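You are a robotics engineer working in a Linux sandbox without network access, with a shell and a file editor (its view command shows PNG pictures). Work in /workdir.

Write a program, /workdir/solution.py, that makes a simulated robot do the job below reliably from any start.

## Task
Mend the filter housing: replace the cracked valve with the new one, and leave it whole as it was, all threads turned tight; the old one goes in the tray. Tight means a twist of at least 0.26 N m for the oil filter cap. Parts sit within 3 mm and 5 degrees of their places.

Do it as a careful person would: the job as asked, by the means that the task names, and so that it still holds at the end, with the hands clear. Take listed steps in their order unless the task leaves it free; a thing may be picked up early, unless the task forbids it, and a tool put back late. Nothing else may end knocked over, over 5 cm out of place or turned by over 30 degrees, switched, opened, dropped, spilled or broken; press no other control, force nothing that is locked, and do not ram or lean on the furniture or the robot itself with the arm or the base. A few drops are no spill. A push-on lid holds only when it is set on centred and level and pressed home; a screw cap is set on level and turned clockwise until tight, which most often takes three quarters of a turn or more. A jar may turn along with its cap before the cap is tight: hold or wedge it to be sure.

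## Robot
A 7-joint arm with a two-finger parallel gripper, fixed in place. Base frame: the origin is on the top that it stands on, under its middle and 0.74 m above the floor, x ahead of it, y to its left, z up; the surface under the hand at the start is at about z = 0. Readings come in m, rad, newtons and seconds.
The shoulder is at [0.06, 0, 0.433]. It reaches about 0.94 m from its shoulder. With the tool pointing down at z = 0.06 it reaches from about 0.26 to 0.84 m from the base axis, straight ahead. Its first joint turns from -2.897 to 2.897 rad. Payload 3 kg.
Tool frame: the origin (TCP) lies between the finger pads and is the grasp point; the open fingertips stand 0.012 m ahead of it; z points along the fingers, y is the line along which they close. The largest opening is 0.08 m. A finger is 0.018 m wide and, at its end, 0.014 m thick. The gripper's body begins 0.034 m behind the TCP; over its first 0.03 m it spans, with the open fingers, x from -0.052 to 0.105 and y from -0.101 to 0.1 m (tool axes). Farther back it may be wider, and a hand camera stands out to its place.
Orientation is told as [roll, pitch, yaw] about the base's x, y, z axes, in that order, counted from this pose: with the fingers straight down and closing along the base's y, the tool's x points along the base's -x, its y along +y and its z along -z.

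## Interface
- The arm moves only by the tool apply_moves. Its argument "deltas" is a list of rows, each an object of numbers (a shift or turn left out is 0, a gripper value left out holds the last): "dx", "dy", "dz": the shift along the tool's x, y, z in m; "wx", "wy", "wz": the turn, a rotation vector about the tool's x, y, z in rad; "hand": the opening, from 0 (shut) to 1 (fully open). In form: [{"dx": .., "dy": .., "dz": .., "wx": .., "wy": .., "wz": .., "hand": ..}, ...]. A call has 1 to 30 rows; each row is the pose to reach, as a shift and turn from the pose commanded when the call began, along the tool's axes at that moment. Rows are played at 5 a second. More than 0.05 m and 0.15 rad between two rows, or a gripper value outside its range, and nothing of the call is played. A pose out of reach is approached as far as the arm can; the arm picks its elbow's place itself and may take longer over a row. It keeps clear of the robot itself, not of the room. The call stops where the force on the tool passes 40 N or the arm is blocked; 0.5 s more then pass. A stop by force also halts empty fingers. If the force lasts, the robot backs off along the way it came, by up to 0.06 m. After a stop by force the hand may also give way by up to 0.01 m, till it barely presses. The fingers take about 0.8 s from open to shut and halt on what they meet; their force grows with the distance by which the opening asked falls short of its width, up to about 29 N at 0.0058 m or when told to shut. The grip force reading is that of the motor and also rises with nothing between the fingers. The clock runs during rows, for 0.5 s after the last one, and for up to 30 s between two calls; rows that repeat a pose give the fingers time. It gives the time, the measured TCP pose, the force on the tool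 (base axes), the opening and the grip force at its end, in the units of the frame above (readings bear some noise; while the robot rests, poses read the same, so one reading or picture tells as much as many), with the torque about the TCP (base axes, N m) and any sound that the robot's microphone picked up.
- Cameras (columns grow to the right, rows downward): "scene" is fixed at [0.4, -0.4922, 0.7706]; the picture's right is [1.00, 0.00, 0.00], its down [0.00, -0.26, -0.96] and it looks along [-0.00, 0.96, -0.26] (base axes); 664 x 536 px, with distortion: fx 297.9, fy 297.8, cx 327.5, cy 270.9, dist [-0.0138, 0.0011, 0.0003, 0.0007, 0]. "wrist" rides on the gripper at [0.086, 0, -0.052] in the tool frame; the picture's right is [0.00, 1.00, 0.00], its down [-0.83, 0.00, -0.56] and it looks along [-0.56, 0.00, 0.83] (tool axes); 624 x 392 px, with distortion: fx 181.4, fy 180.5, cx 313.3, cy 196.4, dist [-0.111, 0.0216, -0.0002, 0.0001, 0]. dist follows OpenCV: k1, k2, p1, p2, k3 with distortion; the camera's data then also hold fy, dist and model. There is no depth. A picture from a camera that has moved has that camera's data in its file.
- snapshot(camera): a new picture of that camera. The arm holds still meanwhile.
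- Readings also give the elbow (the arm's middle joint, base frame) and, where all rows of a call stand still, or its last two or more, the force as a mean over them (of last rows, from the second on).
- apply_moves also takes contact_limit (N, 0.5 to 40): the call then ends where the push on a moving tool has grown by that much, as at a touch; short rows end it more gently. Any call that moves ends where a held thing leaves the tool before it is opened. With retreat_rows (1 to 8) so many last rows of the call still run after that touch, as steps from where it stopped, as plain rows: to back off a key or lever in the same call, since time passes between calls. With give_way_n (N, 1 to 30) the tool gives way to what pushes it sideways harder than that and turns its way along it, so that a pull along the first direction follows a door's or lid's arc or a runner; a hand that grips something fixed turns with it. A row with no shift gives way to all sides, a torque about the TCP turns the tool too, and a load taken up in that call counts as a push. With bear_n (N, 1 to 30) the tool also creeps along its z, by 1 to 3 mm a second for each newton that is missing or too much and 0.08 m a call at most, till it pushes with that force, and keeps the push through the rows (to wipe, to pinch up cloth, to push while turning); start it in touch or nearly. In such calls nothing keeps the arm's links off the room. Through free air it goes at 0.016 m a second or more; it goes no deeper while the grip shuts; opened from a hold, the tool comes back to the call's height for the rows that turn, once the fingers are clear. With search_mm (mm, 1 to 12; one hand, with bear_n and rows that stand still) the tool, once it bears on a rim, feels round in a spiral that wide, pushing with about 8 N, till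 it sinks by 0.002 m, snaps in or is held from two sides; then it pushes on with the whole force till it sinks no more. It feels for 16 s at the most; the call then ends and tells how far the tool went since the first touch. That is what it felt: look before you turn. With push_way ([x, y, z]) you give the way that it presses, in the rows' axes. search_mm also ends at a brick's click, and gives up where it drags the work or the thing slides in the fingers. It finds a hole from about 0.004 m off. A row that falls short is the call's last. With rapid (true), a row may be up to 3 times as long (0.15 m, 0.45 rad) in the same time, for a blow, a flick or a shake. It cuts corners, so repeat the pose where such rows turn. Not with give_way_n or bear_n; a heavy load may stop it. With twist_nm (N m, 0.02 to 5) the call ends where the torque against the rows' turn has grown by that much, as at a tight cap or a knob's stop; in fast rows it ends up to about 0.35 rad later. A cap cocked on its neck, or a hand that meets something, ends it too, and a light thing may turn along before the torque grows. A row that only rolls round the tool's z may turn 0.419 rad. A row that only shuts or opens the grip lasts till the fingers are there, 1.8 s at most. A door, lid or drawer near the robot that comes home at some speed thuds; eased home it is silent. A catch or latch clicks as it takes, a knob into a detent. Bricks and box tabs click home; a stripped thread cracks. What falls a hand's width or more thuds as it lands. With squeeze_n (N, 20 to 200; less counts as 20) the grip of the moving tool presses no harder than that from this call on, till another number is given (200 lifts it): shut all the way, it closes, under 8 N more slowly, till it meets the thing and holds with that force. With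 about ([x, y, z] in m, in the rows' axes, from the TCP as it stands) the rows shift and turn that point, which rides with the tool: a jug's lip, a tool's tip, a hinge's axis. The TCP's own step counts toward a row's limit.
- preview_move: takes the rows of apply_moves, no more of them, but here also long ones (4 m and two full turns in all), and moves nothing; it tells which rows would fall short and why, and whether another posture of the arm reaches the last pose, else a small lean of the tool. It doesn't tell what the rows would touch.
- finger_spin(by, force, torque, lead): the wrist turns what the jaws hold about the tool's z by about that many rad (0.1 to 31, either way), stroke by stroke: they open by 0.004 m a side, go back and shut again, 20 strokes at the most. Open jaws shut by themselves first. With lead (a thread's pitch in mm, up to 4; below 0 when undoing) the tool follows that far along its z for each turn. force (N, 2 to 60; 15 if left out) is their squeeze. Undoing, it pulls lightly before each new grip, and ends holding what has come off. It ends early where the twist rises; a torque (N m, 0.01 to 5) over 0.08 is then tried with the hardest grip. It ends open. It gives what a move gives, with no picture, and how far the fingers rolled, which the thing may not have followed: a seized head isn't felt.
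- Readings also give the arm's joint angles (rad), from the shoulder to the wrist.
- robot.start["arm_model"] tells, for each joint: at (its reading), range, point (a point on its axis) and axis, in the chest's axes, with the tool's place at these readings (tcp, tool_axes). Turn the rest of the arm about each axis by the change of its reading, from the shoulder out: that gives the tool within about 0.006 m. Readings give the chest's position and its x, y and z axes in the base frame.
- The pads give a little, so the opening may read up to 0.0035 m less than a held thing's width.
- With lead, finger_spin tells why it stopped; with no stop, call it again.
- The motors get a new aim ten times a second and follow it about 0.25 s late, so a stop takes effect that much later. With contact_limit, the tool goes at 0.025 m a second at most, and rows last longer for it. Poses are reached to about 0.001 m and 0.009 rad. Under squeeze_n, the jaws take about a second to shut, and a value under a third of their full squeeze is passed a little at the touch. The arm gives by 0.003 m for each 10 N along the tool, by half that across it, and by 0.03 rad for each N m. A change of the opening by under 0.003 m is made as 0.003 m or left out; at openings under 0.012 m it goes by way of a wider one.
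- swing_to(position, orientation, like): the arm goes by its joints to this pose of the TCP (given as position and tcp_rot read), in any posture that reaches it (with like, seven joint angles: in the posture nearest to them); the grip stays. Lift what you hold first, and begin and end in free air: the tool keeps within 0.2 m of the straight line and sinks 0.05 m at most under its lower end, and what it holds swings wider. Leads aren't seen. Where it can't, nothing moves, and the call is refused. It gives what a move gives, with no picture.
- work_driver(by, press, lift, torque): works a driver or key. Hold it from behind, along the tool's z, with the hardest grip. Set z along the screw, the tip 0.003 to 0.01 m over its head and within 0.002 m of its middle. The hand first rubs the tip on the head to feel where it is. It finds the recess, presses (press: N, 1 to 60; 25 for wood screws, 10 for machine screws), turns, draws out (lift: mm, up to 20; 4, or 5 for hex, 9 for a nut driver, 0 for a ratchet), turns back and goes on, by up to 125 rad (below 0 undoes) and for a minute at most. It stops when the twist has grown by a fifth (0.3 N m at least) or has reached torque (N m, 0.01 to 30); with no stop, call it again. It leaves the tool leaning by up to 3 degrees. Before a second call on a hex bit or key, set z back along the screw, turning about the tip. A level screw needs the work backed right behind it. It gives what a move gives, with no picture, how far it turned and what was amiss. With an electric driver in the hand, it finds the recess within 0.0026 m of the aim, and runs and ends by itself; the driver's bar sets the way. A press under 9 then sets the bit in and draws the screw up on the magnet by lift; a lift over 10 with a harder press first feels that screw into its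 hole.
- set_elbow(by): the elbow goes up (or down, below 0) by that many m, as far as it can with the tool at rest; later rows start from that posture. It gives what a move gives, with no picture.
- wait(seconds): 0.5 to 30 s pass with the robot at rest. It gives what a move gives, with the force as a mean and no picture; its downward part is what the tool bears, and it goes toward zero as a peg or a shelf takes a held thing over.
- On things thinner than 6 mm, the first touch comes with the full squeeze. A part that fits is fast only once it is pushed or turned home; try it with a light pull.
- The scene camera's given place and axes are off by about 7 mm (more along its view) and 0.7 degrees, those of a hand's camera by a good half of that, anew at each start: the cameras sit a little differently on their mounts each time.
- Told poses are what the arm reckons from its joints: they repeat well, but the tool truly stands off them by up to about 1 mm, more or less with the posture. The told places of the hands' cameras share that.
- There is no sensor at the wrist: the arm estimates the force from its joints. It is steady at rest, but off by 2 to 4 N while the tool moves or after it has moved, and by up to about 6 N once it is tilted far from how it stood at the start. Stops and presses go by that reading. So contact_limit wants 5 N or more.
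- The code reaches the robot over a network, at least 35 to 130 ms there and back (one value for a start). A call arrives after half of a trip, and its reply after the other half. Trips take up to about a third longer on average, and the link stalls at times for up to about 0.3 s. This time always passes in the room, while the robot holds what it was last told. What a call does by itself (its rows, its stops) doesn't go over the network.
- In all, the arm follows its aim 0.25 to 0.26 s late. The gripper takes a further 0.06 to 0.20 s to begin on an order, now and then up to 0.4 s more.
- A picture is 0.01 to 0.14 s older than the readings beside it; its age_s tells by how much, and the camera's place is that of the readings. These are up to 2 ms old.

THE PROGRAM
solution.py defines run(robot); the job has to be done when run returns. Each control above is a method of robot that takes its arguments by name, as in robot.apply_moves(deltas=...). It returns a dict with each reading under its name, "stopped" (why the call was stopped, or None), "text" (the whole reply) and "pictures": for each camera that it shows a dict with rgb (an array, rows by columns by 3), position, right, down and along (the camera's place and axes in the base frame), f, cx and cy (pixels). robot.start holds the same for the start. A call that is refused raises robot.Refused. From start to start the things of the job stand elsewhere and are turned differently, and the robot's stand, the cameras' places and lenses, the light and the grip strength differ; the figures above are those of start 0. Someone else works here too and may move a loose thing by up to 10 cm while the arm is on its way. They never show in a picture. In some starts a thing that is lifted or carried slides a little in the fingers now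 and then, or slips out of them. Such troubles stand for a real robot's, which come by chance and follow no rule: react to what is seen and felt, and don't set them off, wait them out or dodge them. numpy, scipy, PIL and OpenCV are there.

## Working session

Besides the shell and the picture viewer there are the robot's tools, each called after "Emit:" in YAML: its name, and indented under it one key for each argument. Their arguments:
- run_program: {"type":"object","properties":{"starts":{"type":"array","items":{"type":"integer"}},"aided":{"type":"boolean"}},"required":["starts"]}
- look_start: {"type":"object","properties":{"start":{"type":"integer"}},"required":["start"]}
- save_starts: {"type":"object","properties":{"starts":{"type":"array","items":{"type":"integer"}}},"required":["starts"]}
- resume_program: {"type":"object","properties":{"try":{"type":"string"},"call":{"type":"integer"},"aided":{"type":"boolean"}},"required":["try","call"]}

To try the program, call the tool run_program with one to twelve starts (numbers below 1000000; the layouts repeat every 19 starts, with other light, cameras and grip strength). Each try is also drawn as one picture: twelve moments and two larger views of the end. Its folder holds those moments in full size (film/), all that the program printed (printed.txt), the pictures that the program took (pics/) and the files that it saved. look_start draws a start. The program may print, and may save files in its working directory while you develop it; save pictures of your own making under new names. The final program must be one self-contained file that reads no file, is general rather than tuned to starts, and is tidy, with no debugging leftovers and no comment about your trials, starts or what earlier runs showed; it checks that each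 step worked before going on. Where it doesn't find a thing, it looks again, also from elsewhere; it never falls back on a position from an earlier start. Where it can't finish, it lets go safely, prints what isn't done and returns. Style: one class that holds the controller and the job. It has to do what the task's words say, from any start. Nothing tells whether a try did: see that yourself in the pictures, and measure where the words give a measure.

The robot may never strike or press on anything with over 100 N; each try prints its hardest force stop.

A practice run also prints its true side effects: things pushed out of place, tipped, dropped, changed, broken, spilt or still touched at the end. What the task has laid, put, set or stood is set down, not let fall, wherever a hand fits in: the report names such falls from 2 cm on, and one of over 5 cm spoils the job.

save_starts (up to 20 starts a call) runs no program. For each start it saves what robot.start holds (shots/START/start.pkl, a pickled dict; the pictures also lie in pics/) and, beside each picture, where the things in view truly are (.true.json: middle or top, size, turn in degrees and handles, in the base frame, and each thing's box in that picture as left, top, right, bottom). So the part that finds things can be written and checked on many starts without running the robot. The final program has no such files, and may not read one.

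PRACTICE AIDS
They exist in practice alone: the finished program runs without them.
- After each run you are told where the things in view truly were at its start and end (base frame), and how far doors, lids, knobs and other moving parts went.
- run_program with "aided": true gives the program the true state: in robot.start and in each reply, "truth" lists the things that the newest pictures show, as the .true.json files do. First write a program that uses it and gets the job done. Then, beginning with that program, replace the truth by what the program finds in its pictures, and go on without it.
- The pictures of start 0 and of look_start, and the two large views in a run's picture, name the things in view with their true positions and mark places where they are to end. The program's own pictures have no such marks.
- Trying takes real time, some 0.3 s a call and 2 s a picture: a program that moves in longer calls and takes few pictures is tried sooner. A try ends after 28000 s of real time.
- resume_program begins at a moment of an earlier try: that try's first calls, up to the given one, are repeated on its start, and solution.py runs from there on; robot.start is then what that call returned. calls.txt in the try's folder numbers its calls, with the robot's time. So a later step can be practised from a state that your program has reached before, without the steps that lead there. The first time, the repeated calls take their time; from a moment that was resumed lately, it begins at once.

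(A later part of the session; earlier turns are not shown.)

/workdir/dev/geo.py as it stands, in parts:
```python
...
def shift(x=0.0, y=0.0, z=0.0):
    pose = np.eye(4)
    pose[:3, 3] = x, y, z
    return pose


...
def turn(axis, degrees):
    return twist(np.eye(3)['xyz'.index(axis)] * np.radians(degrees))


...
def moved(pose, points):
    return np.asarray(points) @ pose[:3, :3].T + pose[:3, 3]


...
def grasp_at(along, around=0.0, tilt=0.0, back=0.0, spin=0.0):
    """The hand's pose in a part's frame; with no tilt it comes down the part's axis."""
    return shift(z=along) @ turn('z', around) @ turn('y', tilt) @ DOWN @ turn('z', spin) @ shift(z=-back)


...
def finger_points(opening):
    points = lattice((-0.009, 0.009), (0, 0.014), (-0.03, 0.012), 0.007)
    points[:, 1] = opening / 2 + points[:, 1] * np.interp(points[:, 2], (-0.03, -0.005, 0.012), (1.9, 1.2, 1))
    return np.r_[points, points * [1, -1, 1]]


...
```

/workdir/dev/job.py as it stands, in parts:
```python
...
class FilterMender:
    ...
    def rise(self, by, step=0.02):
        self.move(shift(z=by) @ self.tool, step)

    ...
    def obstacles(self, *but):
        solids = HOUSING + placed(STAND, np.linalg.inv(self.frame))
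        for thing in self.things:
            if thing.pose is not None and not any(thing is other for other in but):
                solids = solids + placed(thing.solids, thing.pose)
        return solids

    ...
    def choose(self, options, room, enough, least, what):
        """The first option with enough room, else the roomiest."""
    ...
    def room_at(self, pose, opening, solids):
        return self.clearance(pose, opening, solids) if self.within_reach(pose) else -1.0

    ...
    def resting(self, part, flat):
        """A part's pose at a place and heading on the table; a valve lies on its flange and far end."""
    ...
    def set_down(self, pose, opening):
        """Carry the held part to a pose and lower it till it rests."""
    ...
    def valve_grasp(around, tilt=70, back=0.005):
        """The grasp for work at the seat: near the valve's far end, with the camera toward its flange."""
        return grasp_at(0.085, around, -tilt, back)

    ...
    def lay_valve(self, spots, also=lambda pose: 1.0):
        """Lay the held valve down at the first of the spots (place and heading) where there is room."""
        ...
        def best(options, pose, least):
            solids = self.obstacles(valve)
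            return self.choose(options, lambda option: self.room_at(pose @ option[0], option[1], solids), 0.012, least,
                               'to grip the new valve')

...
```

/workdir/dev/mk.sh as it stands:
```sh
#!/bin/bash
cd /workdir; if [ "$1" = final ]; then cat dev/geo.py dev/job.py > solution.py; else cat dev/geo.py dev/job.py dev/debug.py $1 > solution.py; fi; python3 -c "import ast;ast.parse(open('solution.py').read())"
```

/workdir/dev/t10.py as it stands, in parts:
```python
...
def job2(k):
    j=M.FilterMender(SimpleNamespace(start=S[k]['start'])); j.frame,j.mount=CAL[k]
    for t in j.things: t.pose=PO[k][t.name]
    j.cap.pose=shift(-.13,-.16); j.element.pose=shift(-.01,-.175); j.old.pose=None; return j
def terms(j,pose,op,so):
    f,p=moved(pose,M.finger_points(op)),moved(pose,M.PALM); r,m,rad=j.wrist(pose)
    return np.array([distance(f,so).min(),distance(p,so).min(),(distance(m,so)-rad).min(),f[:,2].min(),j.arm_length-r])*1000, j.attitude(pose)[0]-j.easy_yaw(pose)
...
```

```bash
cd /workdir && cat dev/job.py
```

```text
# ---------------------------------------------------------------- the job

class Trouble(Exception):
    """A step didn't go as it should."""


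class FilterMender:
    PITCH = 0.003
    HEX_GRIP = 0.1135

    def __init__(self, robot):
        self.robot = robot
        self.frame = np.eye(4)
        self.mount = np.eye(4)
        self.held = self.grasp = None
        self.heard = ''
        self.reply = robot.start
        joints = np.array(robot.start['arm_model']['point']) + robot.start['chest position']
        self.shoulder = joints[1]
        self.arm_length = np.linalg.norm(joints[3] - joints[1]) + np.linalg.norm(joints[5] - joints[3])
        self.roll_range = np.degrees(robot.start['arm_model']['range'][6])

        def thing(name, solids, **more):
            return SimpleNamespace(name=name, solids=solids, pose=None, **more)

        self.tray = thing('tray', TRAY, pattern=TRAY_PATTERN)
        self.holder = thing('holder', HOLDER, pattern=HOLDER_PATTERN)
        self.leaflet = thing('leaflet', LEAFLET, pattern=LEAFLET_PATTERN)
        self.cap = thing('cap', CAP, seat=shift(z=0.048), length=0.116, width=0.024, squeeze=200,
                         tone=(-1, 0, 0), pattern=standing_pattern(0.036, 0.1))
        self.element = thing('element', ELEMENT, seat=shift(z=0.046), length=0.092, width=0.054, squeeze=30,
                             tone=(-1, 0, 0), pattern=standing_pattern(0.027, 0.092))
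        self.old = thing('old valve', VALVE, seat=shift(z=0.028), length=0.1, width=0.018, squeeze=200,
                         tone=(-1, 0, 0), pattern=valve_pattern('dark'))
        self.new = thing('new valve', VALVE, seat=shift(z=0.028), length=0.1, width=0.018, squeeze=200,
                         tone=(0, 0, 1), pattern=valve_pattern('white'))
        self.things = [self.tray, self.holder, self.leaflet, self.cap, self.element, self.old, self.new]

    # ------------------------------------------------------------ readings

    @property
    def tool(self):
        pose = shift(*self.reply['position'])
        pose[:3, :3] = Rotation.from_euler('xyz', self.reply['tcp_rot']).as_matrix()
        return np.linalg.inv(self.frame) @ pose @ DOWN

    @property
    def gap(self):
        return self.reply['finger_gap']

    @property
    def lift_force(self):
        return self.reply.get('mean force', self.reply['contact_force'])[2]

    @property
    def load(self):
        """Where the held part is."""
        return self.tool @ np.linalg.inv(self.grasp)

    # ------------------------------------------------------------ moves

    def play(self, poses, hand=None, **options):
        """Send the tool through poses; tells whether it was stopped on the way."""
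        base = self.tool
        for first in range(0, len(poses), 23):
            rows = []
            for pose in poses[first:first + 23]:
                step = np.linalg.inv(base) @ pose
                numbers = np.r_[step[:3, 3], Rotation.from_matrix(step[:3, :3]).as_rotvec()]
                rows.append(dict(zip(('dx', 'dy', 'dz', 'wx', 'wy', 'wz'), numbers.tolist())))
                if hand is not None:
                    rows[-1]['hand'] = hand
            base = pose
            self.reply = self.robot.apply_moves(deltas=rows, **options)
            self.heard += ' '.join(line for line in self.reply['text'].split('\n') if line.startswith('heard'))
            if self.held and self.gap < self.held_gap - max(0.004 * (self.held_gap > 0.008), 0.0025):
                part, self.held = self.held, None
                part.pose = None
                raise Trouble(f'the {part.name} slipped out of the fingers')
            if self.reply['stopped']:
                return True
        return False

    def easy_yaw(self, pose):
        """The hand's yaw at which the wrist is in the middle of its range."""
        out = pose[:3, 3] - moved(np.linalg.inv(self.frame), self.shoulder)
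        return np.degrees(np.arctan2(out[1], out[0])) - self.roll_range.mean()

    def attitude(self, pose):
        """A tool pose's yaw, counted the way that the wrist can turn, and its lean."""
        *_, sine, cosine = Rotation.from_matrix((pose @ DOWN)[:3, :3]).as_quat()
        middle = self.easy_yaw(pose)
        yaw = middle + (np.degrees(2 * np.arctan2(sine, cosine)) - middle + 180) % 360 - 180
        return yaw, Rotation.from_matrix((turn('z', -yaw) @ pose @ DOWN)[:3, :3]).as_rotvec()

    def path(self, start, goal, step, angle=0.13):
        (yaw, lean), (goal_yaw, goal_lean) = self.attitude(start), self.attitude(goal)
        way = goal[:3, 3] - start[:3, 3]
        swing = np.radians(abs(goal_yaw - yaw)) + np.linalg.norm(goal_lean - lean)
        count = int(np.ceil(max(np.linalg.norm(way) / step, swing / angle, 1)))
        return [shift(*start[:3, 3] + share * way) @ turn('z', yaw + share * (goal_yaw - yaw))
                @ twist(lean + share * (goal_lean - lean)) @ DOWN for share in np.arange(1, count + 1) / count]

    def move(self, goal, step=0.035, hand=None):
        """A straight move through free air."""
        if self.play(self.path(self.tool, goal, step) + [goal], hand):
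            raise Trouble('the arm was stopped: ' + self.reply['stopped'])
        if np.linalg.norm(self.tool[:3, 3] - goal[:3, 3]) > 0.012:
            raise Trouble('a pose was out of reach')

    def rise(self, by, step=0.02):
        self.move(shift(z=by) @ self.tool, step)

    def travel(self, goal, opening=None):
        """Go up as far as is needed to clear everything, across, and down to the goal."""
        start, solids = self.tool, self.obstacles(self.held)
        load = self.held and moved(np.linalg.inv(self.grasp), np.vstack([s.corners for s in self.held.solids]))
        for height in np.arange(max(start[2, 3], goal[2, 3]), 0.42, 0.015):
            up, over = (shift(z=height - pose[2, 3]) @ pose for pose in (start, goal))
            if all(self.clearance(pose, max(self.gap, opening or 0), solids, load, floor=0.008) > 0.012
                   for pose in [up] + self.path(up, over, 0.03, 0.2)):
                break
        if height > start[2, 3] + 0.002:
            self.move(up, 0.025)
        self.move(over, 0.03, None if opening is None else opening / 0.08)
        if height > goal[2, 3] + 0.002:
            self.move(goal, 0.025)

    def feel(self, goal, step=0.001, limit=6):
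        """Go to the goal gently; tells whether something was touched on the way."""
        return self.play(self.path(self.tool, goal, step), contact_limit=limit)

    def press(self, force, search=None):
        """Push straight down, feeling round for the opening if a search radius (mm) is given."""
        options = {'search_mm': search} if search else {}
        self.play([self.tool] * 8, bear_n=force, push_way=(-self.tool[2, :3]).tolist(), **options)

    def set_fingers(self, opening, **options):
        self.play([self.tool], opening / 0.08, **options)
        for _ in range(4):
            before = self.gap
            self.play([self.tool], opening / 0.08, **options)
            if abs(self.gap - before) < 0.0004:
                return

    def shut_on(self, part, grasp, width=None):
        """Shut the fingers; tells whether they hold something as wide as the part."""
        self.set_fingers(0, squeeze_n=part.squeeze)
        if abs(self.gap - (width or part.width)) > 0.0025:
            return False
        self.held, self.grasp, self.held_gap = part, grasp, self.gap
        return True

    def let_go(self, opening):
        if self.held:
            self.held.pose, self.held = self.load, None
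        self.set_fingers(min(opening, 0.08), squeeze_n=200)

    def probe(self, expected):
        """The height of whatever stands on the housing's axis, felt with shut fingers."""
        self.travel(hand_at(0, 0, expected + 0.03, 60), 0)
        self.set_fingers(0)
        self.feel(hand_at(0, 0, expected + 0.016, 60), 0.002) or self.feel(hand_at(0, 0, expected + 0.006, 60))
        height = self.tool[2, 3] - 0.012
        self.rise(0.02)
        return height

    # ------------------------------------------------------------ room and reach

    def obstacles(self, *but):
        solids = HOUSING + placed(STAND, np.linalg.inv(self.frame))
        for thing in self.things:
            if thing.pose is not None and not any(thing is other for other in but):
                solids = solids + placed(thing.solids, thing.pose)
        return solids

    def wrist(self, pose):
        """The wrist joint's place, and balls (middle, radius) that cover the links around it."""
        shoulder = moved(np.linalg.inv(self.frame), self.shoulder)
        flange = moved(pose, [0, 0, -0.21])
        forearm = unit(flange - (shoulder + 0.35 * (flange - shoulder) * [1, 1, 0] + [0, 0, 0.25]))
        side = unit(np.cross(forearm, pose[:3, 2]))
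        joint = flange - 0.088 * np.cross(pose[:3, 2], side)
        middles = [moved(pose, [0, 0, -0.14]), flange, moved(pose, [0, 0, -0.25]), joint, joint + 0.085 * side,
                   joint + 0.07 * side - 0.1 * forearm, joint - 0.2 * forearm]
        return np.linalg.norm(joint - shoulder), np.array(middles), np.array([0.05, 0.06, 0.05, 0.065, 0.055, 0.06, 0.07])

    def within_reach(self, pose):
        spare_roll = np.ptp(self.roll_range) / 2 - abs(self.attitude(pose)[0] - self.easy_yaw(pose))
        return spare_roll > 15 and 0.26 < self.wrist(pose)[0] < self.arm_length - 0.015

    def clearance(self, pose, opening, solids, load=None, floor=0.001):
        """The room around the hand; below zero where it would touch.  Fingers need only a little."""
        fingers, palm = moved(pose, finger_points(opening)), moved(pose, PALM)
        if load is not None:
            palm = np.r_[palm, moved(pose, load)]
        if fingers[:, 2].min() < floor:
            return -1.0
        _, middles, radii = self.wrist(pose)
        near = [s for s in solids if (s.planes @ pose[:, 3]).max() < 0.17]
        return min(3 * distance(fingers, near).min(), distance(palm, near).min(), palm[:, 2].min(),
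                   (np.minimum(distance(middles, solids), middles[:, 2]) - radii).min())

    def choose(self, options, room, enough, least, what):
        """The first option with enough room, else the roomiest."""
        best, most = None, least
        for option in options:
            found = room(option)
            if found >= enough:
                return option
            if found > most:
                best, most = option, found
        if best is None:
            raise Trouble(f'there is no room {what}')
        return best

    def room_at(self, pose, opening, solids):
        return self.clearance(pose, opening, solids) if self.within_reach(pose) else -1.0

    # ------------------------------------------------------------ seeing

    def picture(self, camera='wrist'):
        view = read_picture(self.robot.snapshot(camera=camera)['pictures'][camera], camera == 'wrist')
        view.pose = np.linalg.inv(self.frame) @ view.told @ (self.mount if view.on_hand else np.eye(4))
        return view

    def picture_from(self, pose):
        self.travel(pose)
        return self.picture()

    def find_housing(self):
        self.move(shift(z=max(0.36 - self.tool[2, 3], 0)) @ self.tool)
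        start = self.tool
        for camera, swing in (('scene', 0), ('wrist', 0), ('wrist', 90), ('wrist', -90)):
            self.frame = np.eye(4)
            if swing:
                self.move(hand_at(*start[:3, 3], self.easy_yaw(start) + swing))
            for _, guess in self.housing_guesses(self.picture(camera), start[:3, 3], 0.6, 0.006)[:2]:
                self.frame = guess
                overview = hand_at(0.14, 0.04, 0.33, 90)
                if not self.within_reach(overview):
                    continue
                self.move(overview)
                view = self.picture()
                score, guess = self.housing_guesses(view, (0, 0), 0.3, 0.004)[0]
                if score > 2.0:
                    self.frame = self.frame @ guess
                    if self.calibrate(view):
                        return
        raise Trouble('the housing was not found')

    def housing_guesses(self, view, centre, half, step):
        grid = plan_grid(centre, half, step)
        found = match([view], grid, HOUSING_PATTERN, np.arange(0, 360, 1000 * step), placed(STAND, np.linalg.inv(self.frame)))
        return [guess for guess in peaks(grid, *found, 2, 0.12) if guess[0] > 1.5] or [(0, self.frame)]

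    def calibrate(self, overview):
        """Fit the housing's place and the camera's true seat on the hand to views from all round."""
        views = [overview]
        for pose in (hand_at(0, 0, 0.22, 90), hand_at(0.1, 0, 0.22, 0), hand_at(0, -0.02, 0.22, -90),
                     hand_at(0.14, 0.02, 0.31, -90)):
            self.move(pose)
            views.append(self.picture())

        def corrected(numbers):
            return self.frame @ shift(*numbers[:2]) @ twist([0, 0, numbers[2]]), nudge(numbers[3:])

        def model(numbers, view):
            frame, mount = corrected(numbers)
            return np.eye(4), np.linalg.inv(frame) @ view.told @ mount

        screens = placed(CAP, self.cap.seat) + [PIPE, box((0.046, 0.128), (-0.037, 0.037), (0, 0.0545))]
        numbers, share = fit_outlines(views, [([PLATE], (-0.34, -0.33, -0.33)), ([COOLER_TOP], (0.34, 0.33, 0.33))], model,
                                      np.array([0.01, 0.01, 0.05, 0.005, 0.005, 0.007, 0.008, 0.008, 0.008]),
                                      (14, 10, 7, 5, 4, 3, 2), screens)
        if share < 0.6:
            return False
        self.frame, self.mount = corrected(numbers)
        for view in views:
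            view.pose = np.linalg.inv(self.frame) @ view.told @ self.mount
        for part in (self.cap, self.element, self.old):
            part.pose = part.seat
        self.find_furniture(views)
        self.find_part(self.new, views)
        return True

    def screens(self, *but):
        """What is tall enough to hide things."""
        return [s for s in self.obstacles(*but) if s.corners[:, 2].max() > 0.04]

    def find_furniture(self, views):
        grid = plan_grid((0.12, 0.05), 0.42, 0.004)
        screens = self.screens(self.leaflet)
        for thing, yaws, least in ((self.leaflet, range(0, 360, 2), 0.9), (self.tray, range(0, 180, 2), 0.45),
                                   (self.holder, range(0, 180, 3), 0.45)):
            score, pose = peaks(grid, *match(views, grid, thing.pattern, yaws, screens), 1, 0)[0]
            if score > least:
                thing.pose = pose

    def resting(self, part, flat):
        """A part's pose at a place and heading on the table; a valve lies on its flange and far end."""
        if part.solids is not VALVE:
            return flat
        low = [s for s in self.obstacles(self.old, self.new) if s.corners[:, 2].max() < 0.01]

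        def support(x, half):
            rim = moved(flat, [(x, y, 0.001) for y in (-half, 0, half)])
            return max([0] + [s.corners[:, 2].max() for s in low if distance(rim, [s]).min() < 0])

        flange, end = support(-0.034, 0.004) + 0.016, support(0.046, 0.003) + 0.009
        slope = np.degrees(np.arctan2(flange - end, 0.082))
        return flat @ shift(-0.034, 0, flange) @ turn('y', 90 + slope) @ shift(z=-0.016)

    def find_part(self, part, views, centre=(0.1, 0.0), half=0.38):
        """Look for a loose part on the table; tells whether it was found."""
        lying = part.solids is VALVE
        screens = self.screens(part)
        grid = plan_grid(centre, half, 0.0025)
        scores, yaws = match(views, grid, part.pattern, range(0, 360, 6) if lying else [0], screens)
        scores[distance(grid + [0, 0, 0.012], self.obstacles(part)) < 0.003] = -np.inf
        best, found = 0.55, None
        for score, flat in peaks(grid, scores, yaws, 4, 0.04):
            for start in ([flat, flat @ turn('z', 180)] if lying else [flat]) * int(score > 0.45):
                base = np.linalg.inv(start) @ self.resting(part, start)

                def place(numbers):
                    return start @ shift(*numbers[:2]) @ twist([0, 0, numbers[2] * lying])

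                numbers, share = fit_outlines(views, [(part.solids, part.tone)],
                                              lambda numbers, view: (place(numbers) @ base, view.pose),
                                              np.array([0.005, 0.005, 0.1]), (6, 4, 2), screens)
                if share > best:
                    best, found = share, place(numbers)
            if best > 0.7:
                break
        if found is not None:
            part.pose = self.resting(part, found)
        return found is not None

    def look_around(self, *parts):
        """Take stock from above, and again from elsewhere for parts that weren't seen."""
        views = []
        for spots in (((0.14, 0.02, 0.32, -90), (0.14, 0.04, 0.33, 90)), ((0.0, -0.1, 0.3, 0), (0.26, -0.04, 0.3, 0)),
                      ((-0.05, -0.12, 0.3, 90), (0.2, 0.12, 0.33, 0))):
            poses = [hand_at(*spot) for spot in spots]
            poses.sort(key=lambda pose: abs(self.attitude(pose)[0] - self.attitude(self.tool)[0]))
            fresh = [self.picture_from(pose) for pose in poses if self.within_reach(pose)]
            if not views:
                self.find_furniture(fresh)
            views += fresh
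            parts = [part for part in parts if not self.find_part(part, views)]
            if not parts:
                return
        raise Trouble(f'the {parts[0].name} was not found')

    def confirm(self, part):
        """Look at a part from where the hand is; tells whether it still is where it was."""
        before = part.pose
        if not self.find_part(part, [self.picture()], before[:3, 3], 0.18):
            part.pose = None
            return False
        return np.linalg.norm(moved(part.pose, [[0, 0, 0], [0, 0, 0.1]]) - moved(before, [[0, 0, 0], [0, 0, 0.1]]), axis=1).max() < 0.008

    def check_hold(self):
        """See how the valve really lies in the fingers."""
        view, load = self.picture(), self.load
        numbers, share = fit_outlines([view], [(VALVE, self.held.tone)],
                                      lambda n, view: (self.tool @ nudge([n[0], 0, n[1], 0, n[2], 0]) @ np.linalg.inv(self.grasp), view.pose),
                                      np.array([0.003, 0.003, 0.05]), (12, 8, 5, 3, 2))
        return numbers, share

    # ------------------------------------------------------------ handling

    def take(self, part, plan):
        """Pick a loose part up; plan() gives the grasp, the opening and the width to expect."""
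        for _ in range(5):
            if part.pose is None:
                self.look_around(part)
            grasp, opening, width = plan()
            self.travel(shift(z=0.05) @ part.pose @ grasp, opening)
            if not self.confirm(part):
                continue
            goal = part.pose @ grasp
            self.move(shift(z=0.025) @ goal)
            touched = self.feel(goal, 0.002)
            if not (touched and self.tool[2, 3] > goal[2, 3] + 0.003) and self.shut_on(part, grasp, width):
                return
            self.let_go(opening)
            self.rise(0.05)
            part.pose = None
        raise Trouble(f'the {part.name} could not be gripped')

    def set_down(self, pose, opening):
        """Carry the held part to a pose and lower it till it rests."""
        goal = pose @ self.grasp
        self.travel(shift(z=0.02) @ goal)
        if not self.feel(shift(z=0.006) @ goal, 0.002) and not self.feel(shift(z=-0.012) @ goal):
            raise Trouble(f'nothing was felt under the {self.held.name}')
        self.let_go(opening)
        self.rise(0.04)

    def top_grasp(self, part, along, opening, yaws, pose=None):
        """The roomiest grasp from above among those at the given yaws of the part."""
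        pose, solids = part.pose if pose is None else pose, self.obstacles(part)
        grasps = sorted((grasp_at(along, yaw) for yaw in yaws),
                        key=lambda grasp: abs(self.attitude(pose @ grasp)[0] - self.easy_yaw(pose)))
        return self.choose(grasps, lambda grasp: self.room_at(pose @ grasp, opening, solids), 0.015, 0.003,
                           f'to grip the {part.name}')

    def park(self, opening):
        """Stand the held part on the table, clear of the places where the hand has to work."""
        part, solids = self.held, self.obstacles(self.held)
        working = self.old.seat @ self.valve_grasp(90)
        corners = np.vstack([s.corners for s in part.solids])

        def room(pose):
            body = placed(part.solids, pose)
            loose = np.vstack([s.corners for s in placed(VALVE, self.new.pose)]) if self.new.pose is not None else corners + 9
            return min(distance(moved(pose, corners), solids).min() - 0.015, self.clearance(working, 0.04, body),
                       distance(loose, body).min() / 3, self.room_at(pose @ self.grasp, opening, solids))

        spots = [shift(x, y) @ turn('z', yaw - self.attitude(self.grasp)[0]) for y in (-0.16, -0.175, 0.16, -0.13, 0.13)
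                 for x in np.arange(-0.13, 0.2, 0.02) for yaw in (0, 90)]
        self.set_down(self.choose(spots, room, 0.018, 0.003, f'to put the {part.name} down'), opening)

    @staticmethod
    def valve_grasp(around, tilt=70, back=0.005):
        """The grasp for work at the seat: near the valve's far end, with the camera toward its flange."""
        return grasp_at(0.085, around, -tilt, back)

    def seat_pose(self, grasp):
        """The valve's seated pose, turned so that the hand has room."""
        solids = self.obstacles(self.old, self.new)
        poses = [self.new.seat @ turn('z', yaw - self.attitude(grasp)[0]) for yaw in (90, 75, 105, 60, 120, -90, -75, -60, 150, 180)]
        return self.choose(poses, lambda pose: self.room_at(pose @ grasp, 0.04, solids), 0.015, 0.004, 'to work at the seat')

    def lying_grasps(self):
        """All ways to pick up a lying valve, as (grasp, opening, width)."""
        for back, opening in ((0.005, 0.034), (0.007, 0.027)):
            for lean, along, flip in product((0, 15, -15, 30, -30, 40, -40), (0.05, 0.035, 0.065, 0.027, 0.085, 0.092), (0, 1)):
                yield grasp_at(along, 0, -90 + lean, back, 180 * flip), opening, 0.018

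    def lay_valve(self, spots, also=lambda pose: 1.0):
        """Lay the held valve down at the first of the spots (place and heading) where there is room."""
        part, solids = self.held, self.obstacles(self.held)
        hand_side = -self.grasp[:2, 2]
        self.grasp = turn('z', 180 - np.degrees(np.arctan2(hand_side[1], hand_side[0]))) @ self.grasp
        walls = [s for s in solids if s.corners[:, 2].max() > 0.005]
        corners = np.vstack([s.corners for s in VALVE])

        def room(pose):
            free = distance(moved(pose, corners), walls).min()
            return free if free < 0.003 else min(free, self.room_at(shift(z=0.006) @ pose @ self.grasp, 0.03, solids), also(pose))

        self.set_down(self.choose((self.resting(part, spot) for spot in spots), room, 0.012, 0.003,
                                  f'to lay the {part.name} down'), self.held_gap + 0.014)

    # ------------------------------------------------------------ steps

    def stroke_start(self):
        """The yaw, on a pair of the hexagon's flats, from which the wrist can turn half a turn."""
        return 60 * round((self.easy_yaw(np.eye(4)) - 105) / 60)

    def unscrew_cap(self):
        cap, yaw = self.cap, self.stroke_start()
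        height = cap.seat[2, 3] + self.HEX_GRIP
        self.travel(hand_at(0, 0, height + 0.03, yaw), 0.045)
        for stroke in range(12):
            self.move(hand_at(0, 0, height, yaw))
            if not self.shut_on(cap, grasp_at(self.HEX_GRIP)):
                raise Trouble('the cap could not be gripped')
            self.screw(180, 10 if stroke == 0 else 0)
            height, resting = height + self.PITCH / 2, self.lift_force
            if stroke >= 1:
                self.play([shift(z=0.003) @ self.tool] * 3)
                if self.lift_force - resting > -5:
                    return
                self.play([shift(z=-0.003) @ self.tool])
            self.let_go(0.045)
        raise Trouble('the cap does not come off')

    def screw(self, degrees, slow=0, pace=7.4, **options):
        """Turn the held cap along its thread, the first degrees slowly; above zero undoes it."""
        start, way = self.tool, np.sign(degrees)
        angles = np.r_[np.arange(2, slow, 2), np.linspace(slow, abs(degrees), int(np.ceil((abs(degrees) - slow) / pace)) + 1)[1:]]
        return self.play([shift(z=way * angle / 360 * self.PITCH) @ start @ turn('z', -way * angle)
                          for angle in np.r_[angles, angles[-1], angles[-1]]], **options)

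    def remove_cap(self):
        self.unscrew_cap()
        self.rise(0.152 - self.load[2, 3], 0.012)
        self.park(0.045)

    def remove_element(self):
        grasp = self.top_grasp(self.element, 0.078, 0.08, range(0, 360, 15))
        goal = self.element.seat @ grasp
        self.travel(shift(z=0.04) @ goal, 0.08)
        if self.feel(goal, 0.003) or not self.shut_on(self.element, grasp):
            raise Trouble('the element could not be gripped')
        self.rise(0.096, 0.006)
        self.park(0.08)

    def remove_valve(self):
        grasp = self.valve_grasp(0, back=0.002)
        goal = self.seat_pose(grasp) @ grasp
        self.travel(shift(z=0.04) @ goal, 0.04)
        if self.feel(goal, 0.003) or not self.shut_on(self.old, grasp):
            raise Trouble('the old valve could not be gripped')
        self.rise(0.018, 0.002)
        self.rise(0.03)
        self.lay_valve(self.tray.pose @ turn('z', yaw) @ shift(x, 0) for x in (0, -0.01, 0.01) for yaw in (0, 180))

    def fetch_valve(self):
        """Get the new valve into the grasp for the seat, laying it in a freer place first if need be."""
        valve = self.new
        seat_grasps = [(self.valve_grasp(0, tilt, back), opening, 0.018)
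                       for back, opening in ((0.006, 0.036), (0.006, 0.028)) for tilt in (70, 75, 62)]

        def best(options, pose, least):
            solids = self.obstacles(valve)
            return self.choose(options, lambda option: self.room_at(pose @ option[0], option[1], solids), 0.012, least,
                               'to grip the new valve')

        for _ in range(3):
            self.look_around(valve)
            try:
                return self.take(valve, lambda: best(seat_grasps, valve.pose, 0.007))
            except Trouble as trouble:
                if 'no room' not in str(trouble):
                    raise
            self.take(valve, lambda: best(self.lying_grasps(), valve.pose, 0.0))
            self.rise(0.03)
            solids = self.obstacles(valve)
            self.lay_valve((shift(x, y) @ turn('z', yaw) for y in (-0.15, -0.13, -0.17, 0.13) for x in np.arange(0.12, -0.14, -0.02)
                            for yaw in range(0, 360, 30)),
                           lambda pose: self.room_at(pose @ seat_grasps[0][0], 0.04, solids) - 0.002)
        raise Trouble('the new valve could not be brought into the right grasp')

    def fit_valve(self):
        self.fetch_valve()
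        self.rise(0.04)
        self.check_hold()
        goal = self.seat_pose(self.grasp) @ self.grasp
        self.travel(shift(z=0.045) @ goal)
        self.check_hold()
        self.heard = ''
        self.feel(shift(z=0.02) @ goal, 0.002) or self.feel(goal)
        if self.load[2, 3] > self.new.seat[2, 3] + 0.009:
            self.press(12, 6)
        self.press(25)
        self.let_go(0.04)
        self.rise(0.04)
        self.probe(0.128)

    def fit_element(self):
        part = self.element
        self.take(part, lambda: (self.top_grasp(part, 0.078, 0.08, range(0, 360, 15)), 0.08, None))
        self.grasp = grasp_at(0.078)
        grasp = self.top_grasp(part, 0.078, 0.08, range(0, 360, 15), part.seat)
        goal = part.seat @ grasp
        self.travel(shift(z=0.094) @ goal)
        self.feel(shift(z=0.085) @ goal, 0.002) or self.feel(shift(z=0.07) @ goal)
        self.press(22, 5)
        self.press(25)
        self.let_go(0.08)
        self.rise(0.04)
        self.probe(0.138)

    def fit_cap(self):
        cap, yaw = self.cap, self.stroke_start() + 180
        cap.pose = shift(*cap.pose[:2, 3])
        self.take(cap, lambda: (self.top_grasp(cap, self.HEX_GRIP, 0.045, range(0, 360, 60)), 0.045, None))
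        self.grasp = grasp_at(self.HEX_GRIP)
        self.travel(hand_at(0, 0, 0.264, yaw))
        self.feel(hand_at(0, 0, 0.255, yaw), 0.002) or self.feel(hand_at(0, 0, 0.245, yaw))
        self.press(8, 6)
        self.press(6)
        for _ in range(10):
            if self.screw(-180, twist_nm=0.3):
                break
            height = self.tool[2, 3]
            self.let_go(0.045)
            self.move(hand_at(0, 0, height, yaw))
            self.shut_on(cap, self.grasp)
        for _ in range(12):
            self.screw(-2)
            if self.reply['wrist_torque'][2] > 0.62:
                break
        self.let_go(0.045)
        self.rise(0.08)

    def run(self):
        self.find_housing()
        self.remove_cap()
        self.remove_element()
        self.remove_valve()
        self.fit_valve()
        self.fit_element()
        self.fit_cap()


def run(robot):
    FilterMender(robot).run()
```

```bash
cd /workdir && cat dev/debug.py dev/t9.py dev/t10.py
```

```text
# ======== development wrapper (never part of the final program)
import pickle, time, traceback, sys
VERBOSE = True
def _f(x, n=0): return ' '.join(f'{v:.{n}f}' for v in np.ravel(x))
class Spy:
    def __init__(s, robot): s._r = robot; s.start = robot.start; s.Refused = robot.Refused; s.truth = {}; s.n = 0; s.log = open('log.txt', 'w'); s.job = None; s.pics = []
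    def say(s, *a): print(*a, file=s.log, flush=True)
    def __getattr__(s, name):
        def call(**kw):
            o = getattr(s._r, name)(**kw); s.n += 1; j = s.job; Fi = np.linalg.inv(j.frame)
            who = '<'.join([f.name for f in traceback.extract_stack()[-2::-1] if f.name not in ('play', 'wrapped', '<lambda>', '<listcomp>')][:3])
            if name == 'snapshot':
                for t in o.get('truth', []): s.truth[t['name']] = t
                s.seen = [t['name'] for t in o.get('truth', [])]
                s.say(s.n, 'snapshot', who)
                s.pics.append(dict(n=s.n, who=who, pic=o['pictures'][kw['camera']], truth=o.get('truth'), frame=j.frame, mount=j.mount, tool=j.tool, grasp=j.grasp, held=j.held and j.held.name, poses={t.name: t.pose for t in j.things}))
            elif 'position' in o:
                extra = [l[:150] for l in o['text'].split('\n') if l.split(':')[0] not in ('time','position','tcp_rot','contact_force','wrist_torque','finger_gap','grasp_force','joint angles','elbow','chest position','chest axes','pictures','truth',"joints allow a turn about the tool's z of",'mean force','stops so far') and not l.startswith('stopped')]
                s.say(s.n, who, 't%.0f' % o['time'], 'p', _f(moved(Fi, o['position']) * 1000, 1), 'F', _f(Fi[:3, :3] @ o.get('mean force', o['contact_force']), 0), 'Tz%.2f' % o['wrist_torque'][2], 'gap%.1f' % (o['finger_gap'] * 1000), 'q', _f(o['joint angles'], 1), (o['stopped'] or '')[:75], *extra)
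            return o
        return call
NAMES = {'cap': 'oil filter cap', 'element': 'filter element', 'old valve': 'cracked valve', 'new valve': 'new valve'}
def true_of(job, part):
    spy = job.robot
    for n, t in spy.truth.items():
        if (n == NAMES[part.name] or part.name in n) and 'centre' in t and n in spy.seen: return moved(np.linalg.inv(job.frame), t['centre']), t['tilt']
    return None, None
def wrap(name, after):
    f = getattr(FilterMender, name)
    def wrapped(self, *a, **k):
        r = f(self, *a, **k); after(self, r, *a, **k); return r
    setattr(FilterMender, name, wrapped)
def _found(j, r, part, views, *a, **k):
    c, tilt = true_of(j, part)
    if r:
        e = moved(part.pose, [0, 0, part.length / 2])
        j.robot.say('   FOUND', part.name, _f(e * 1000, 1), 'err', None if c is None else _f((e - c) * 1000, 1), 'tilt %.0f/%s' % (np.degrees(np.arccos(part.pose[2, 2])), tilt))
    else: j.robot.say('   NOT FOUND', part.name, None if c is None else _f(c * 1000))
wrap('find_part', _found)
def _hold(j, r, *a, **k):
    c, tilt = true_of(j, j.held); e = moved(j.load, [0, 0, 0.05])
    j.robot.say('   HOLD', r, 'err', None if c is None else _f((e - c) * 1000, 1), 'tilt %.1f/%s' % (np.degrees(np.arccos(j.load[2, 2])), tilt))
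wrap('check_hold', _hold)
wrap('probe', lambda j, r, e, *a, **k: j.robot.say('   PROBE %.1f expected %.1f' % (r * 1000, e * 1000)))
def run(robot):
    spy = Spy(robot); job = FilterMender(spy); spy.job = job; t = time.process_time()
    try: job.run()
    except Exception: traceback.print_exc(limit=-3, file=sys.stdout); traceback.print_exc(file=spy.log)
    print('calls', spy.n, 'sim', job.reply['time'], 'cpu', round(time.process_time() - t))
    spy.log.close(); pickle.dump(spy.pics, open('pics.pkl', 'wb'))
from t7 import *
import importlib.util,types
src=open('dev/geo.py').read()+open('dev/job.py').read(); M=types.ModuleType('m'); exec(src,M.__dict__)
def jobfor(k):
    j=M.FilterMender(SimpleNamespace(start=S[k]['start'])); j.frame,j.mount=CAL[k]
    for p in (j.cap,j.element,j.old): p.pose=p.seat
    V=views(k); j.find_furniture(V); j.find_part(j.new,V); return j
if __name__=='__main__':
  out={}
  for k in range(19):
    t=time.time(); j=jobfor(k); out[k]={t.name:t.pose for t in j.things}; T={}
    for l in S[k]['log']: T.update({t['name']:t for t in l['truth']})
    e=moved(j.new.pose,[0,0,.05])-moved(np.linalg.inv(j.frame),T['new valve']['centre'])
    j.cap.pose=shift(-.13,-.16); j.element.pose=shift(-.01,-.175); j.old.pose=None; so=j.obstacles(j.new)
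    a=[j.room_at(j.new.pose@j.valve_grasp(0,tl,.006),op,so) for op in (.036,.028) for tl in (70,75,62)]
    G=list(j.lying_grasps()); b=[j.room_at(j.new.pose@g,op,so) for g,op,_ in G]
    print(k,np.round(e*1000,1),'direct',np.round(np.array(a)*1000),'any %.0f n>5: %d'%(max(b)*1000,(np.array(b)>.005).sum()),round(time.time()-t,1))
  pickle.dump(out,open('dev/poses.pkl','wb'))
from t9 import *
PO=pickle.load(open('dev/poses.pkl','rb'))
def job2(k):
    j=M.FilterMender(SimpleNamespace(start=S[k]['start'])); j.frame,j.mount=CAL[k]
    for t in j.things: t.pose=PO[k][t.name]
    j.cap.pose=shift(-.13,-.16); j.element.pose=shift(-.01,-.175); j.old.pose=None; return j
def terms(j,pose,op,so):
    f,p=moved(pose,M.finger_points(op)),moved(pose,M.PALM); r,m,rad=j.wrist(pose)
    return np.array([distance(f,so).min(),distance(p,so).min(),(distance(m,so)-rad).min(),f[:,2].min(),j.arm_length-r])*1000, j.attitude(pose)[0]-j.easy_yaw(pose)
if __name__=='__main__':
  from itertools import product
  ims=[]
  for k in range(19):
    j=job2(k); so=j.obstacles(j.new); R=[]
    for lean,along,flip,ar in product((0,15,-15,30,-30,40,-40),(.027,.035,.05,.065,.085,.092),(0,1),(0,-10,10)):
        g=M.grasp_at(along,ar,-90+lean,.007,180*flip); t,y=terms(j,j.new.pose@g,.027,so)
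        if abs(y)<150 and t[4]>15 and t[3]>1: R.append((round(min(3*t[0],t[1],t[2])),lean,along,flip,ar,np.round(t)))
    R.sort(key=lambda r:-r[0]); t,y=terms(j,j.new.pose@j.valve_grasp(0,75,.007),.028,so)
    P=[]
    for ar,flip in product((0,15,-15,30,-30,45,-45),(0,1)):
        g=M.grasp_at(.016,ar,-90,.022,90+180*flip); tt,yy=terms(j,j.new.pose@g,.018,so)
        if abs(yy)<150 and tt[4]>15: P.append((round(min(3*tt[0],tt[1],tt[2])),ar,flip))
    print(k,'direct',np.round(t),round(y),'| best',R and R[0],'| pinch',max(P) if P else None)
    im=np.full((300,360,3),255,np.uint8)
    for s in j.obstacles(): cv2.polylines(im,[cv2.convexHull(np.int32(s.corners[:,:2]*[500,-500]+[130,180]))],True,(0,0,0))
    cv2.putText(im,str(k),(5,20),0,.6,(0,0,255)); ims.append(im)
  ims.append(ims[0]*0); cv2.imwrite('tmp/s.png',np.vstack([np.hstack(ims[i:i+5]) for i in range(0,20,5)]))
```

View /workdir/tmp/s.png

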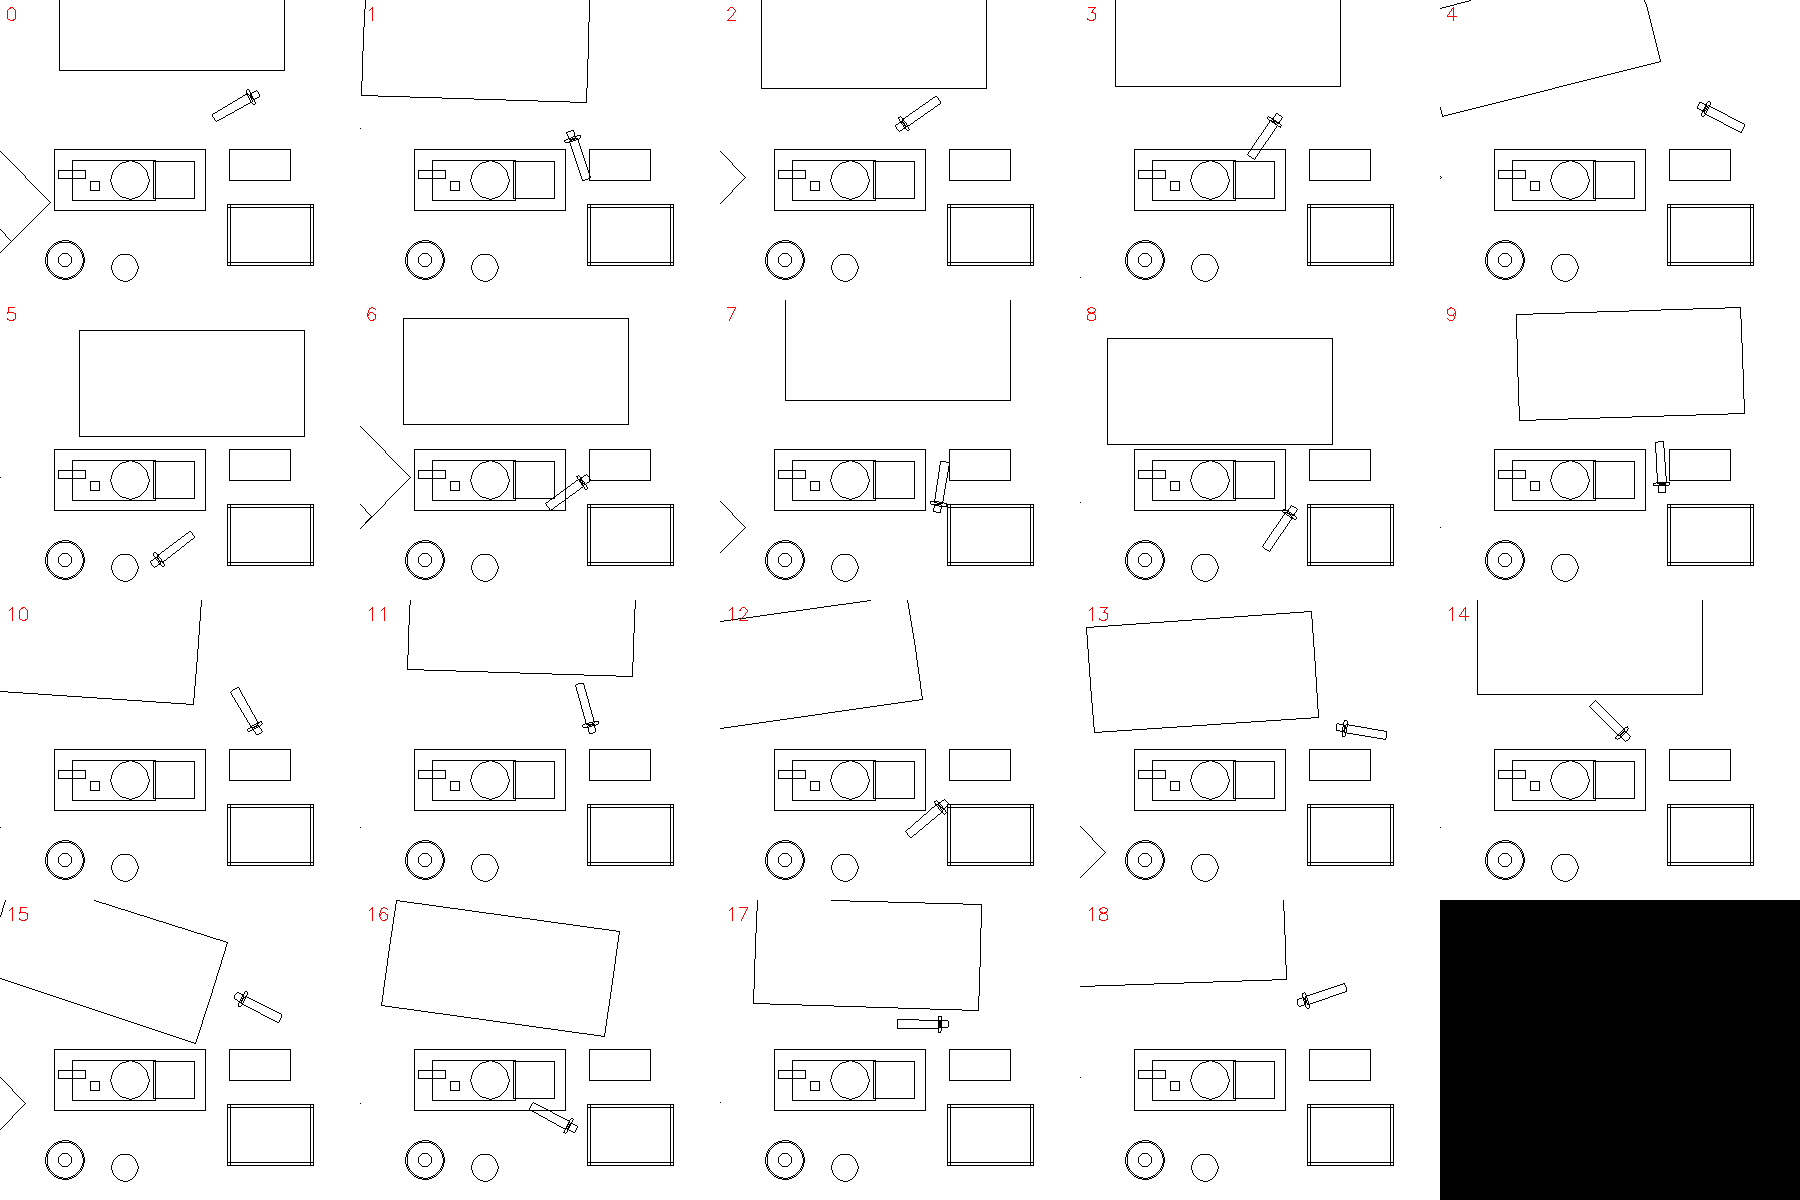

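```bash
cd /workdir && cat > dev/t11.py <<'E'
from t10 import *
from itertools import product
for k in (15,12):
    j=job2(k); so=j.obstacles(j.new); print(k,moved(np.linalg.inv(j.frame),j.shoulder), moved(j.new.pose,[[0,0,0],[0,0,.1]]))
    for lean,along,flip in product((0,15,30,40,-15,-30),(.035,.085,.092),(0,1)):
        g=M.grasp_at(along,0,-90+lean,.007,180*flip); t,y=terms(j,j.new.pose@g,.027,so)
        print(lean,along,flip,np.round(t),round(y))
E
PYTHONPATH=dev:tmp python3 dev/t11.py; python3 - <<'E'
import json,glob
print(open('/workdir/shots/15/pics/000_scene.true.json').read()[:3000] if glob.glob('/workdir/shots/15/pics/*') else glob.glob('/workdir/shots/34/pics/*'))
E
```

```text
{"time_s": 0.0, "things": [{"name": "new valve", "centre": [0.342, 0.682, 0.013], "size": [0.032, 0.032, 0.1], "yaw": -51.0, "tilt": 94, "foot_top_z": [-0.009, 0.036], "box": [307, 405, 331, 414]}, {"name": "oil filter cap", "centre": [0.265, 0.4, 0.106], "size": [0.078, 0.078, 0.116], "yaw": 45.0, "tilt": 0, "foot_top_z": [0.048, 0.164], "box": [279, 414, 303, 455]}, {"name": "scrap tray", "top": [0.541, 0.52, 0.004], "size": [0.164, 0.114], "yaw": 45.0}, {"name": "leaflet", "centre": [0.055, 0.536, 0.133], "size": [0.42, 0.193, 0.265], "yaw": 27.0, "tilt": 0, "foot_top_z": [0.0, 0.265], "box": [174, 351, 302, 468]}]}Traceback (most recent call last):
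  File "/workdir/dev/t11.py", line 1, in <module>
    from t10 import *
  File "/workdir/dev/t10.py", line 1, in <module>
    from t9 import *
  File "/workdir/dev/t9.py", line 1, in <module>
    from t7 import *
  File "/workdir/dev/t7.py", line 2, in <module>
    from geo import *
  File "/workdir/dev/geo.py", line 10, in <module>
    import cv2
ModuleNotFoundError: No module named 'cv2'
```

```bash
cd /workdir && python3 - <<'E'
s=open('dev/job.py').read()
a=s.index("    def lying_grasps(self):"); b=s.index("    def lay_valve(")
s=s[:a]+'''    def clear_of_table(self, along, around, tilt, spin, opening):
        """A grasp on the lying valve's tube that is as deep as the table allows."""
        grasp = grasp_at(along, around, tilt, 0, spin)
        pose = self.new.pose @ grasp
        back = max((0.0012 - moved(pose, finger_points(opening))[:, 2].min()) / -pose[2, 2], 0.002)
        return [(grasp @ shift(z=-back), opening, 0.018)] * int(back < 0.0085)

    def lying_grasps(self):
        """All ways to pick up a lying valve, as (grasp, opening, width): by its tube, or by its flange's faces."""
        for opening, around in ((0.034, 0), (0.028, 0), (0.028, 10), (0.028, -10), (0.027, 18), (0.027, -18)):
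            for lean, along, spin in product((0, 15, -15, 30, -30), (0.05, 0.035, 0.065, 0.028, 0.085), (0, 180)):
                yield from self.clear_of_table(along, around, lean - 90, spin, opening)
        for around, spin in product((0, 15, -15, 30, -30, 45, -45), (90, 270)):
            yield grasp_at(0.016, around, -90, 0.022, spin), 0.018, 0.004

'''+s[b:]
s=s.replace('''        seat_grasps = [(self.valve_grasp(0, tilt, back), opening, 0.018)
                       for back, opening in ((0.006, 0.036), (0.006, 0.028)) for tilt in (70, 75, 62)]
''','''
        def seat_grasps():
            return [option for opening in (0.036, 0.029) for tilt in (70, 75)
                    for option in self.clear_of_table(0.085, 0, -tilt, 0, opening)]
''').replace("best(seat_grasps, valve.pose, 0.007)","best(seat_grasps(), valve.pose, 0.007)").replace("pose @ seat_grasps[0][0], 0.04","pose @ self.valve_grasp(0, back=0.008), 0.04")
# keep a standing part's yaw
s=s.replace('''        if found is not None:
            part.pose = self.resting(part, found)
''','''        if found is not None:
            part.pose = self.resting(part, found @ turn('z', part.yaw))
''')
s=s.replace("solids=solids, pose=None, **more","solids=solids, pose=None, yaw=0, **more")
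s=s.replace('''        self.set_down(self.choose(spots, room, 0.018, 0.003, f'to put the {part.name} down'), opening)
''','''        self.set_down(self.choose(spots, room, 0.018, 0.003, f'to put the {part.name} down'), opening)
        part.yaw = np.degrees(np.arctan2(part.pose[1, 0], part.pose[0, 0]))
''')
s=s.replace("        cap.pose = shift(*cap.pose[:2, 3])\n","")
s=s.replace('''            self.rise(0.05)
            part.pose = None
''','''            self.rise(0.05)
            part.pose = None
            part.yaw += 30 * (part is self.cap)
''')
open('dev/job.py','w').write(s)
E
cat > dev/t11.py <<'E'
from t10 import *
for k in range(19):
    t=time.time(); j=job2(k); so=j.obstacles(j.new)
    G=list(j.lying_grasps()); b=np.array([j.room_at(j.new.pose@g,op,so) for g,op,_ in G]); w=np.array([g[2] for g in G])
    i=np.argmax(b>=.012) if b.max()>=.012 else b.argmax(); P=j.new.pose@G[i][0]
    print(k,len(G),'tube %.0f pinch %.0f'%(b[w>.01].max()*1000,b[w<.01].max()*1000),'pick',G[i][1:],np.round(G[i][0][:3,3]*1000),'z',P[:3,2],terms(j,P,G[i][1],so)[0].round(),round(time.time()-t,1))
E
python3 dev/t11.py; dev/mk.sh
```

```text
0 190 tube 14 pinch 25 pick (0.034, 0.018) [-6.  0. 86.] z [ 0.29  0.17 -0.94] [ 22.  14.  36.   1. 191.] 0.3
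1 190 tube 10 pinch 10 pick (0.027, 0.018) [-7.  2. 28.] z [-0.32 -0.02 -0.95] [ 8. 10. 31.  1. 57.] 0.4
2 190 tube 2 pinch 13 pick (0.018, 0.004) [-22.   0.  16.] z [-0.07 -0.05 -1.  ] [ 32.  13.  42.  24. 185.] 0.3
3 274 tube 9 pinch 3 pick (0.028, 0.018) [-4. -1. 49.] z [-0.01 -0.3  -0.95] [  8.   9.  37.   1. 128.] 0.3
4 190 tube 19 pinch 20 pick (0.034, 0.018) [-2.  0. 34.] z [ 0.38 -0.2  -0.91] [36. 18. 51.  2. 19.] 0.2
5 190 tube 7 pinch 12 pick (0.018, 0.004) [-16. -16.  16.] z [-0.47  0.53 -0.7 ] [24. 12. 52. 15. 80.] 0.3
6 274 tube 8 pinch 10 pick (0.018, 0.004) [-21.   6.  16.] z [-0.14  0.21 -0.97] [  3.  11.  61.  23. 178.] 0.4
7 190 tube 1 pinch 26 pick (0.018, 0.004) [-22.   0.  16.] z [-0.01 -0.08 -1.  ] [ 10.  26.  66.  24. 149.] 0.3
8 190 tube 12 pinch 24 pick (0.034, 0.018) [-4.  0. 85.] z [ 0.05  0.07 -1.  ] [ 34.  12.  48.   1. 176.] 0.3
9 190 tube -22 pinch 20 pick (0.018, 0.004) [-22.   0.  16.] z [ 0.   -0.08 -1.  ] [ 7. 26. 66. 24. 89.] 0.3
10 190 tube 18 pinch 17 pick (0.028, 0.018) [-4.  1. 35.] z [ 0.19  0.01 -0.98] [34. 20. 14.  1. 25.] 0.2
11 190 tube 29 pinch 17 pick (0.034, 0.018) [-2.  0. 35.] z [ 0.02 -0.08 -1.  ] [51. 18. 54.  4. 28.] 0.2
12 190 tube 3 pinch 4 pick (0.018, 0.004) [-21.  -6.  16.] z [ 0.23 -0.14 -0.96] [  1.  10.  61.  21. 114.] 0.2
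13 190 tube 9 pinch 20 pick (0.018, 0.004) [-21.  -6.  16.] z [-0.04  0.27 -0.96] [21. 20. 29. 21. 64.] 0.2
14 190 tube -3 pinch 8 pick (0.018, 0.004) [-22.   0.  16.] z [ 0.06 -0.06 -1.  ] [ 21.   8.  61.  24. 136.] 0.4
15 190 tube -11 pinch -42 pick (0.028, 0.018) [-6. -1. 37.] z [-0.22  0.31 -0.93] [ 42.   7. -11.   1.  21.] 0.2
16 274 tube 18 pinch 11 pick (0.027, 0.018) [-5.  2. 28.] z [ 0.15  0.27 -0.95] [  8.  14.  43.   1. 163.] 0.4
17 190 tube -22 pinch 17 pick (0.018, 0.004) [-21.   6.  16.] z [ 0.09  0.26 -0.96] [ 31.  17.  39.  21. 104.] 0.2
18 190 tube 11 pinch 23 pick (0.018, 0.004) [-22.   0.  16.] z [-0.08 -0.03 -1.  ] [44. 15. 16. 24. 50.] 0.2
```

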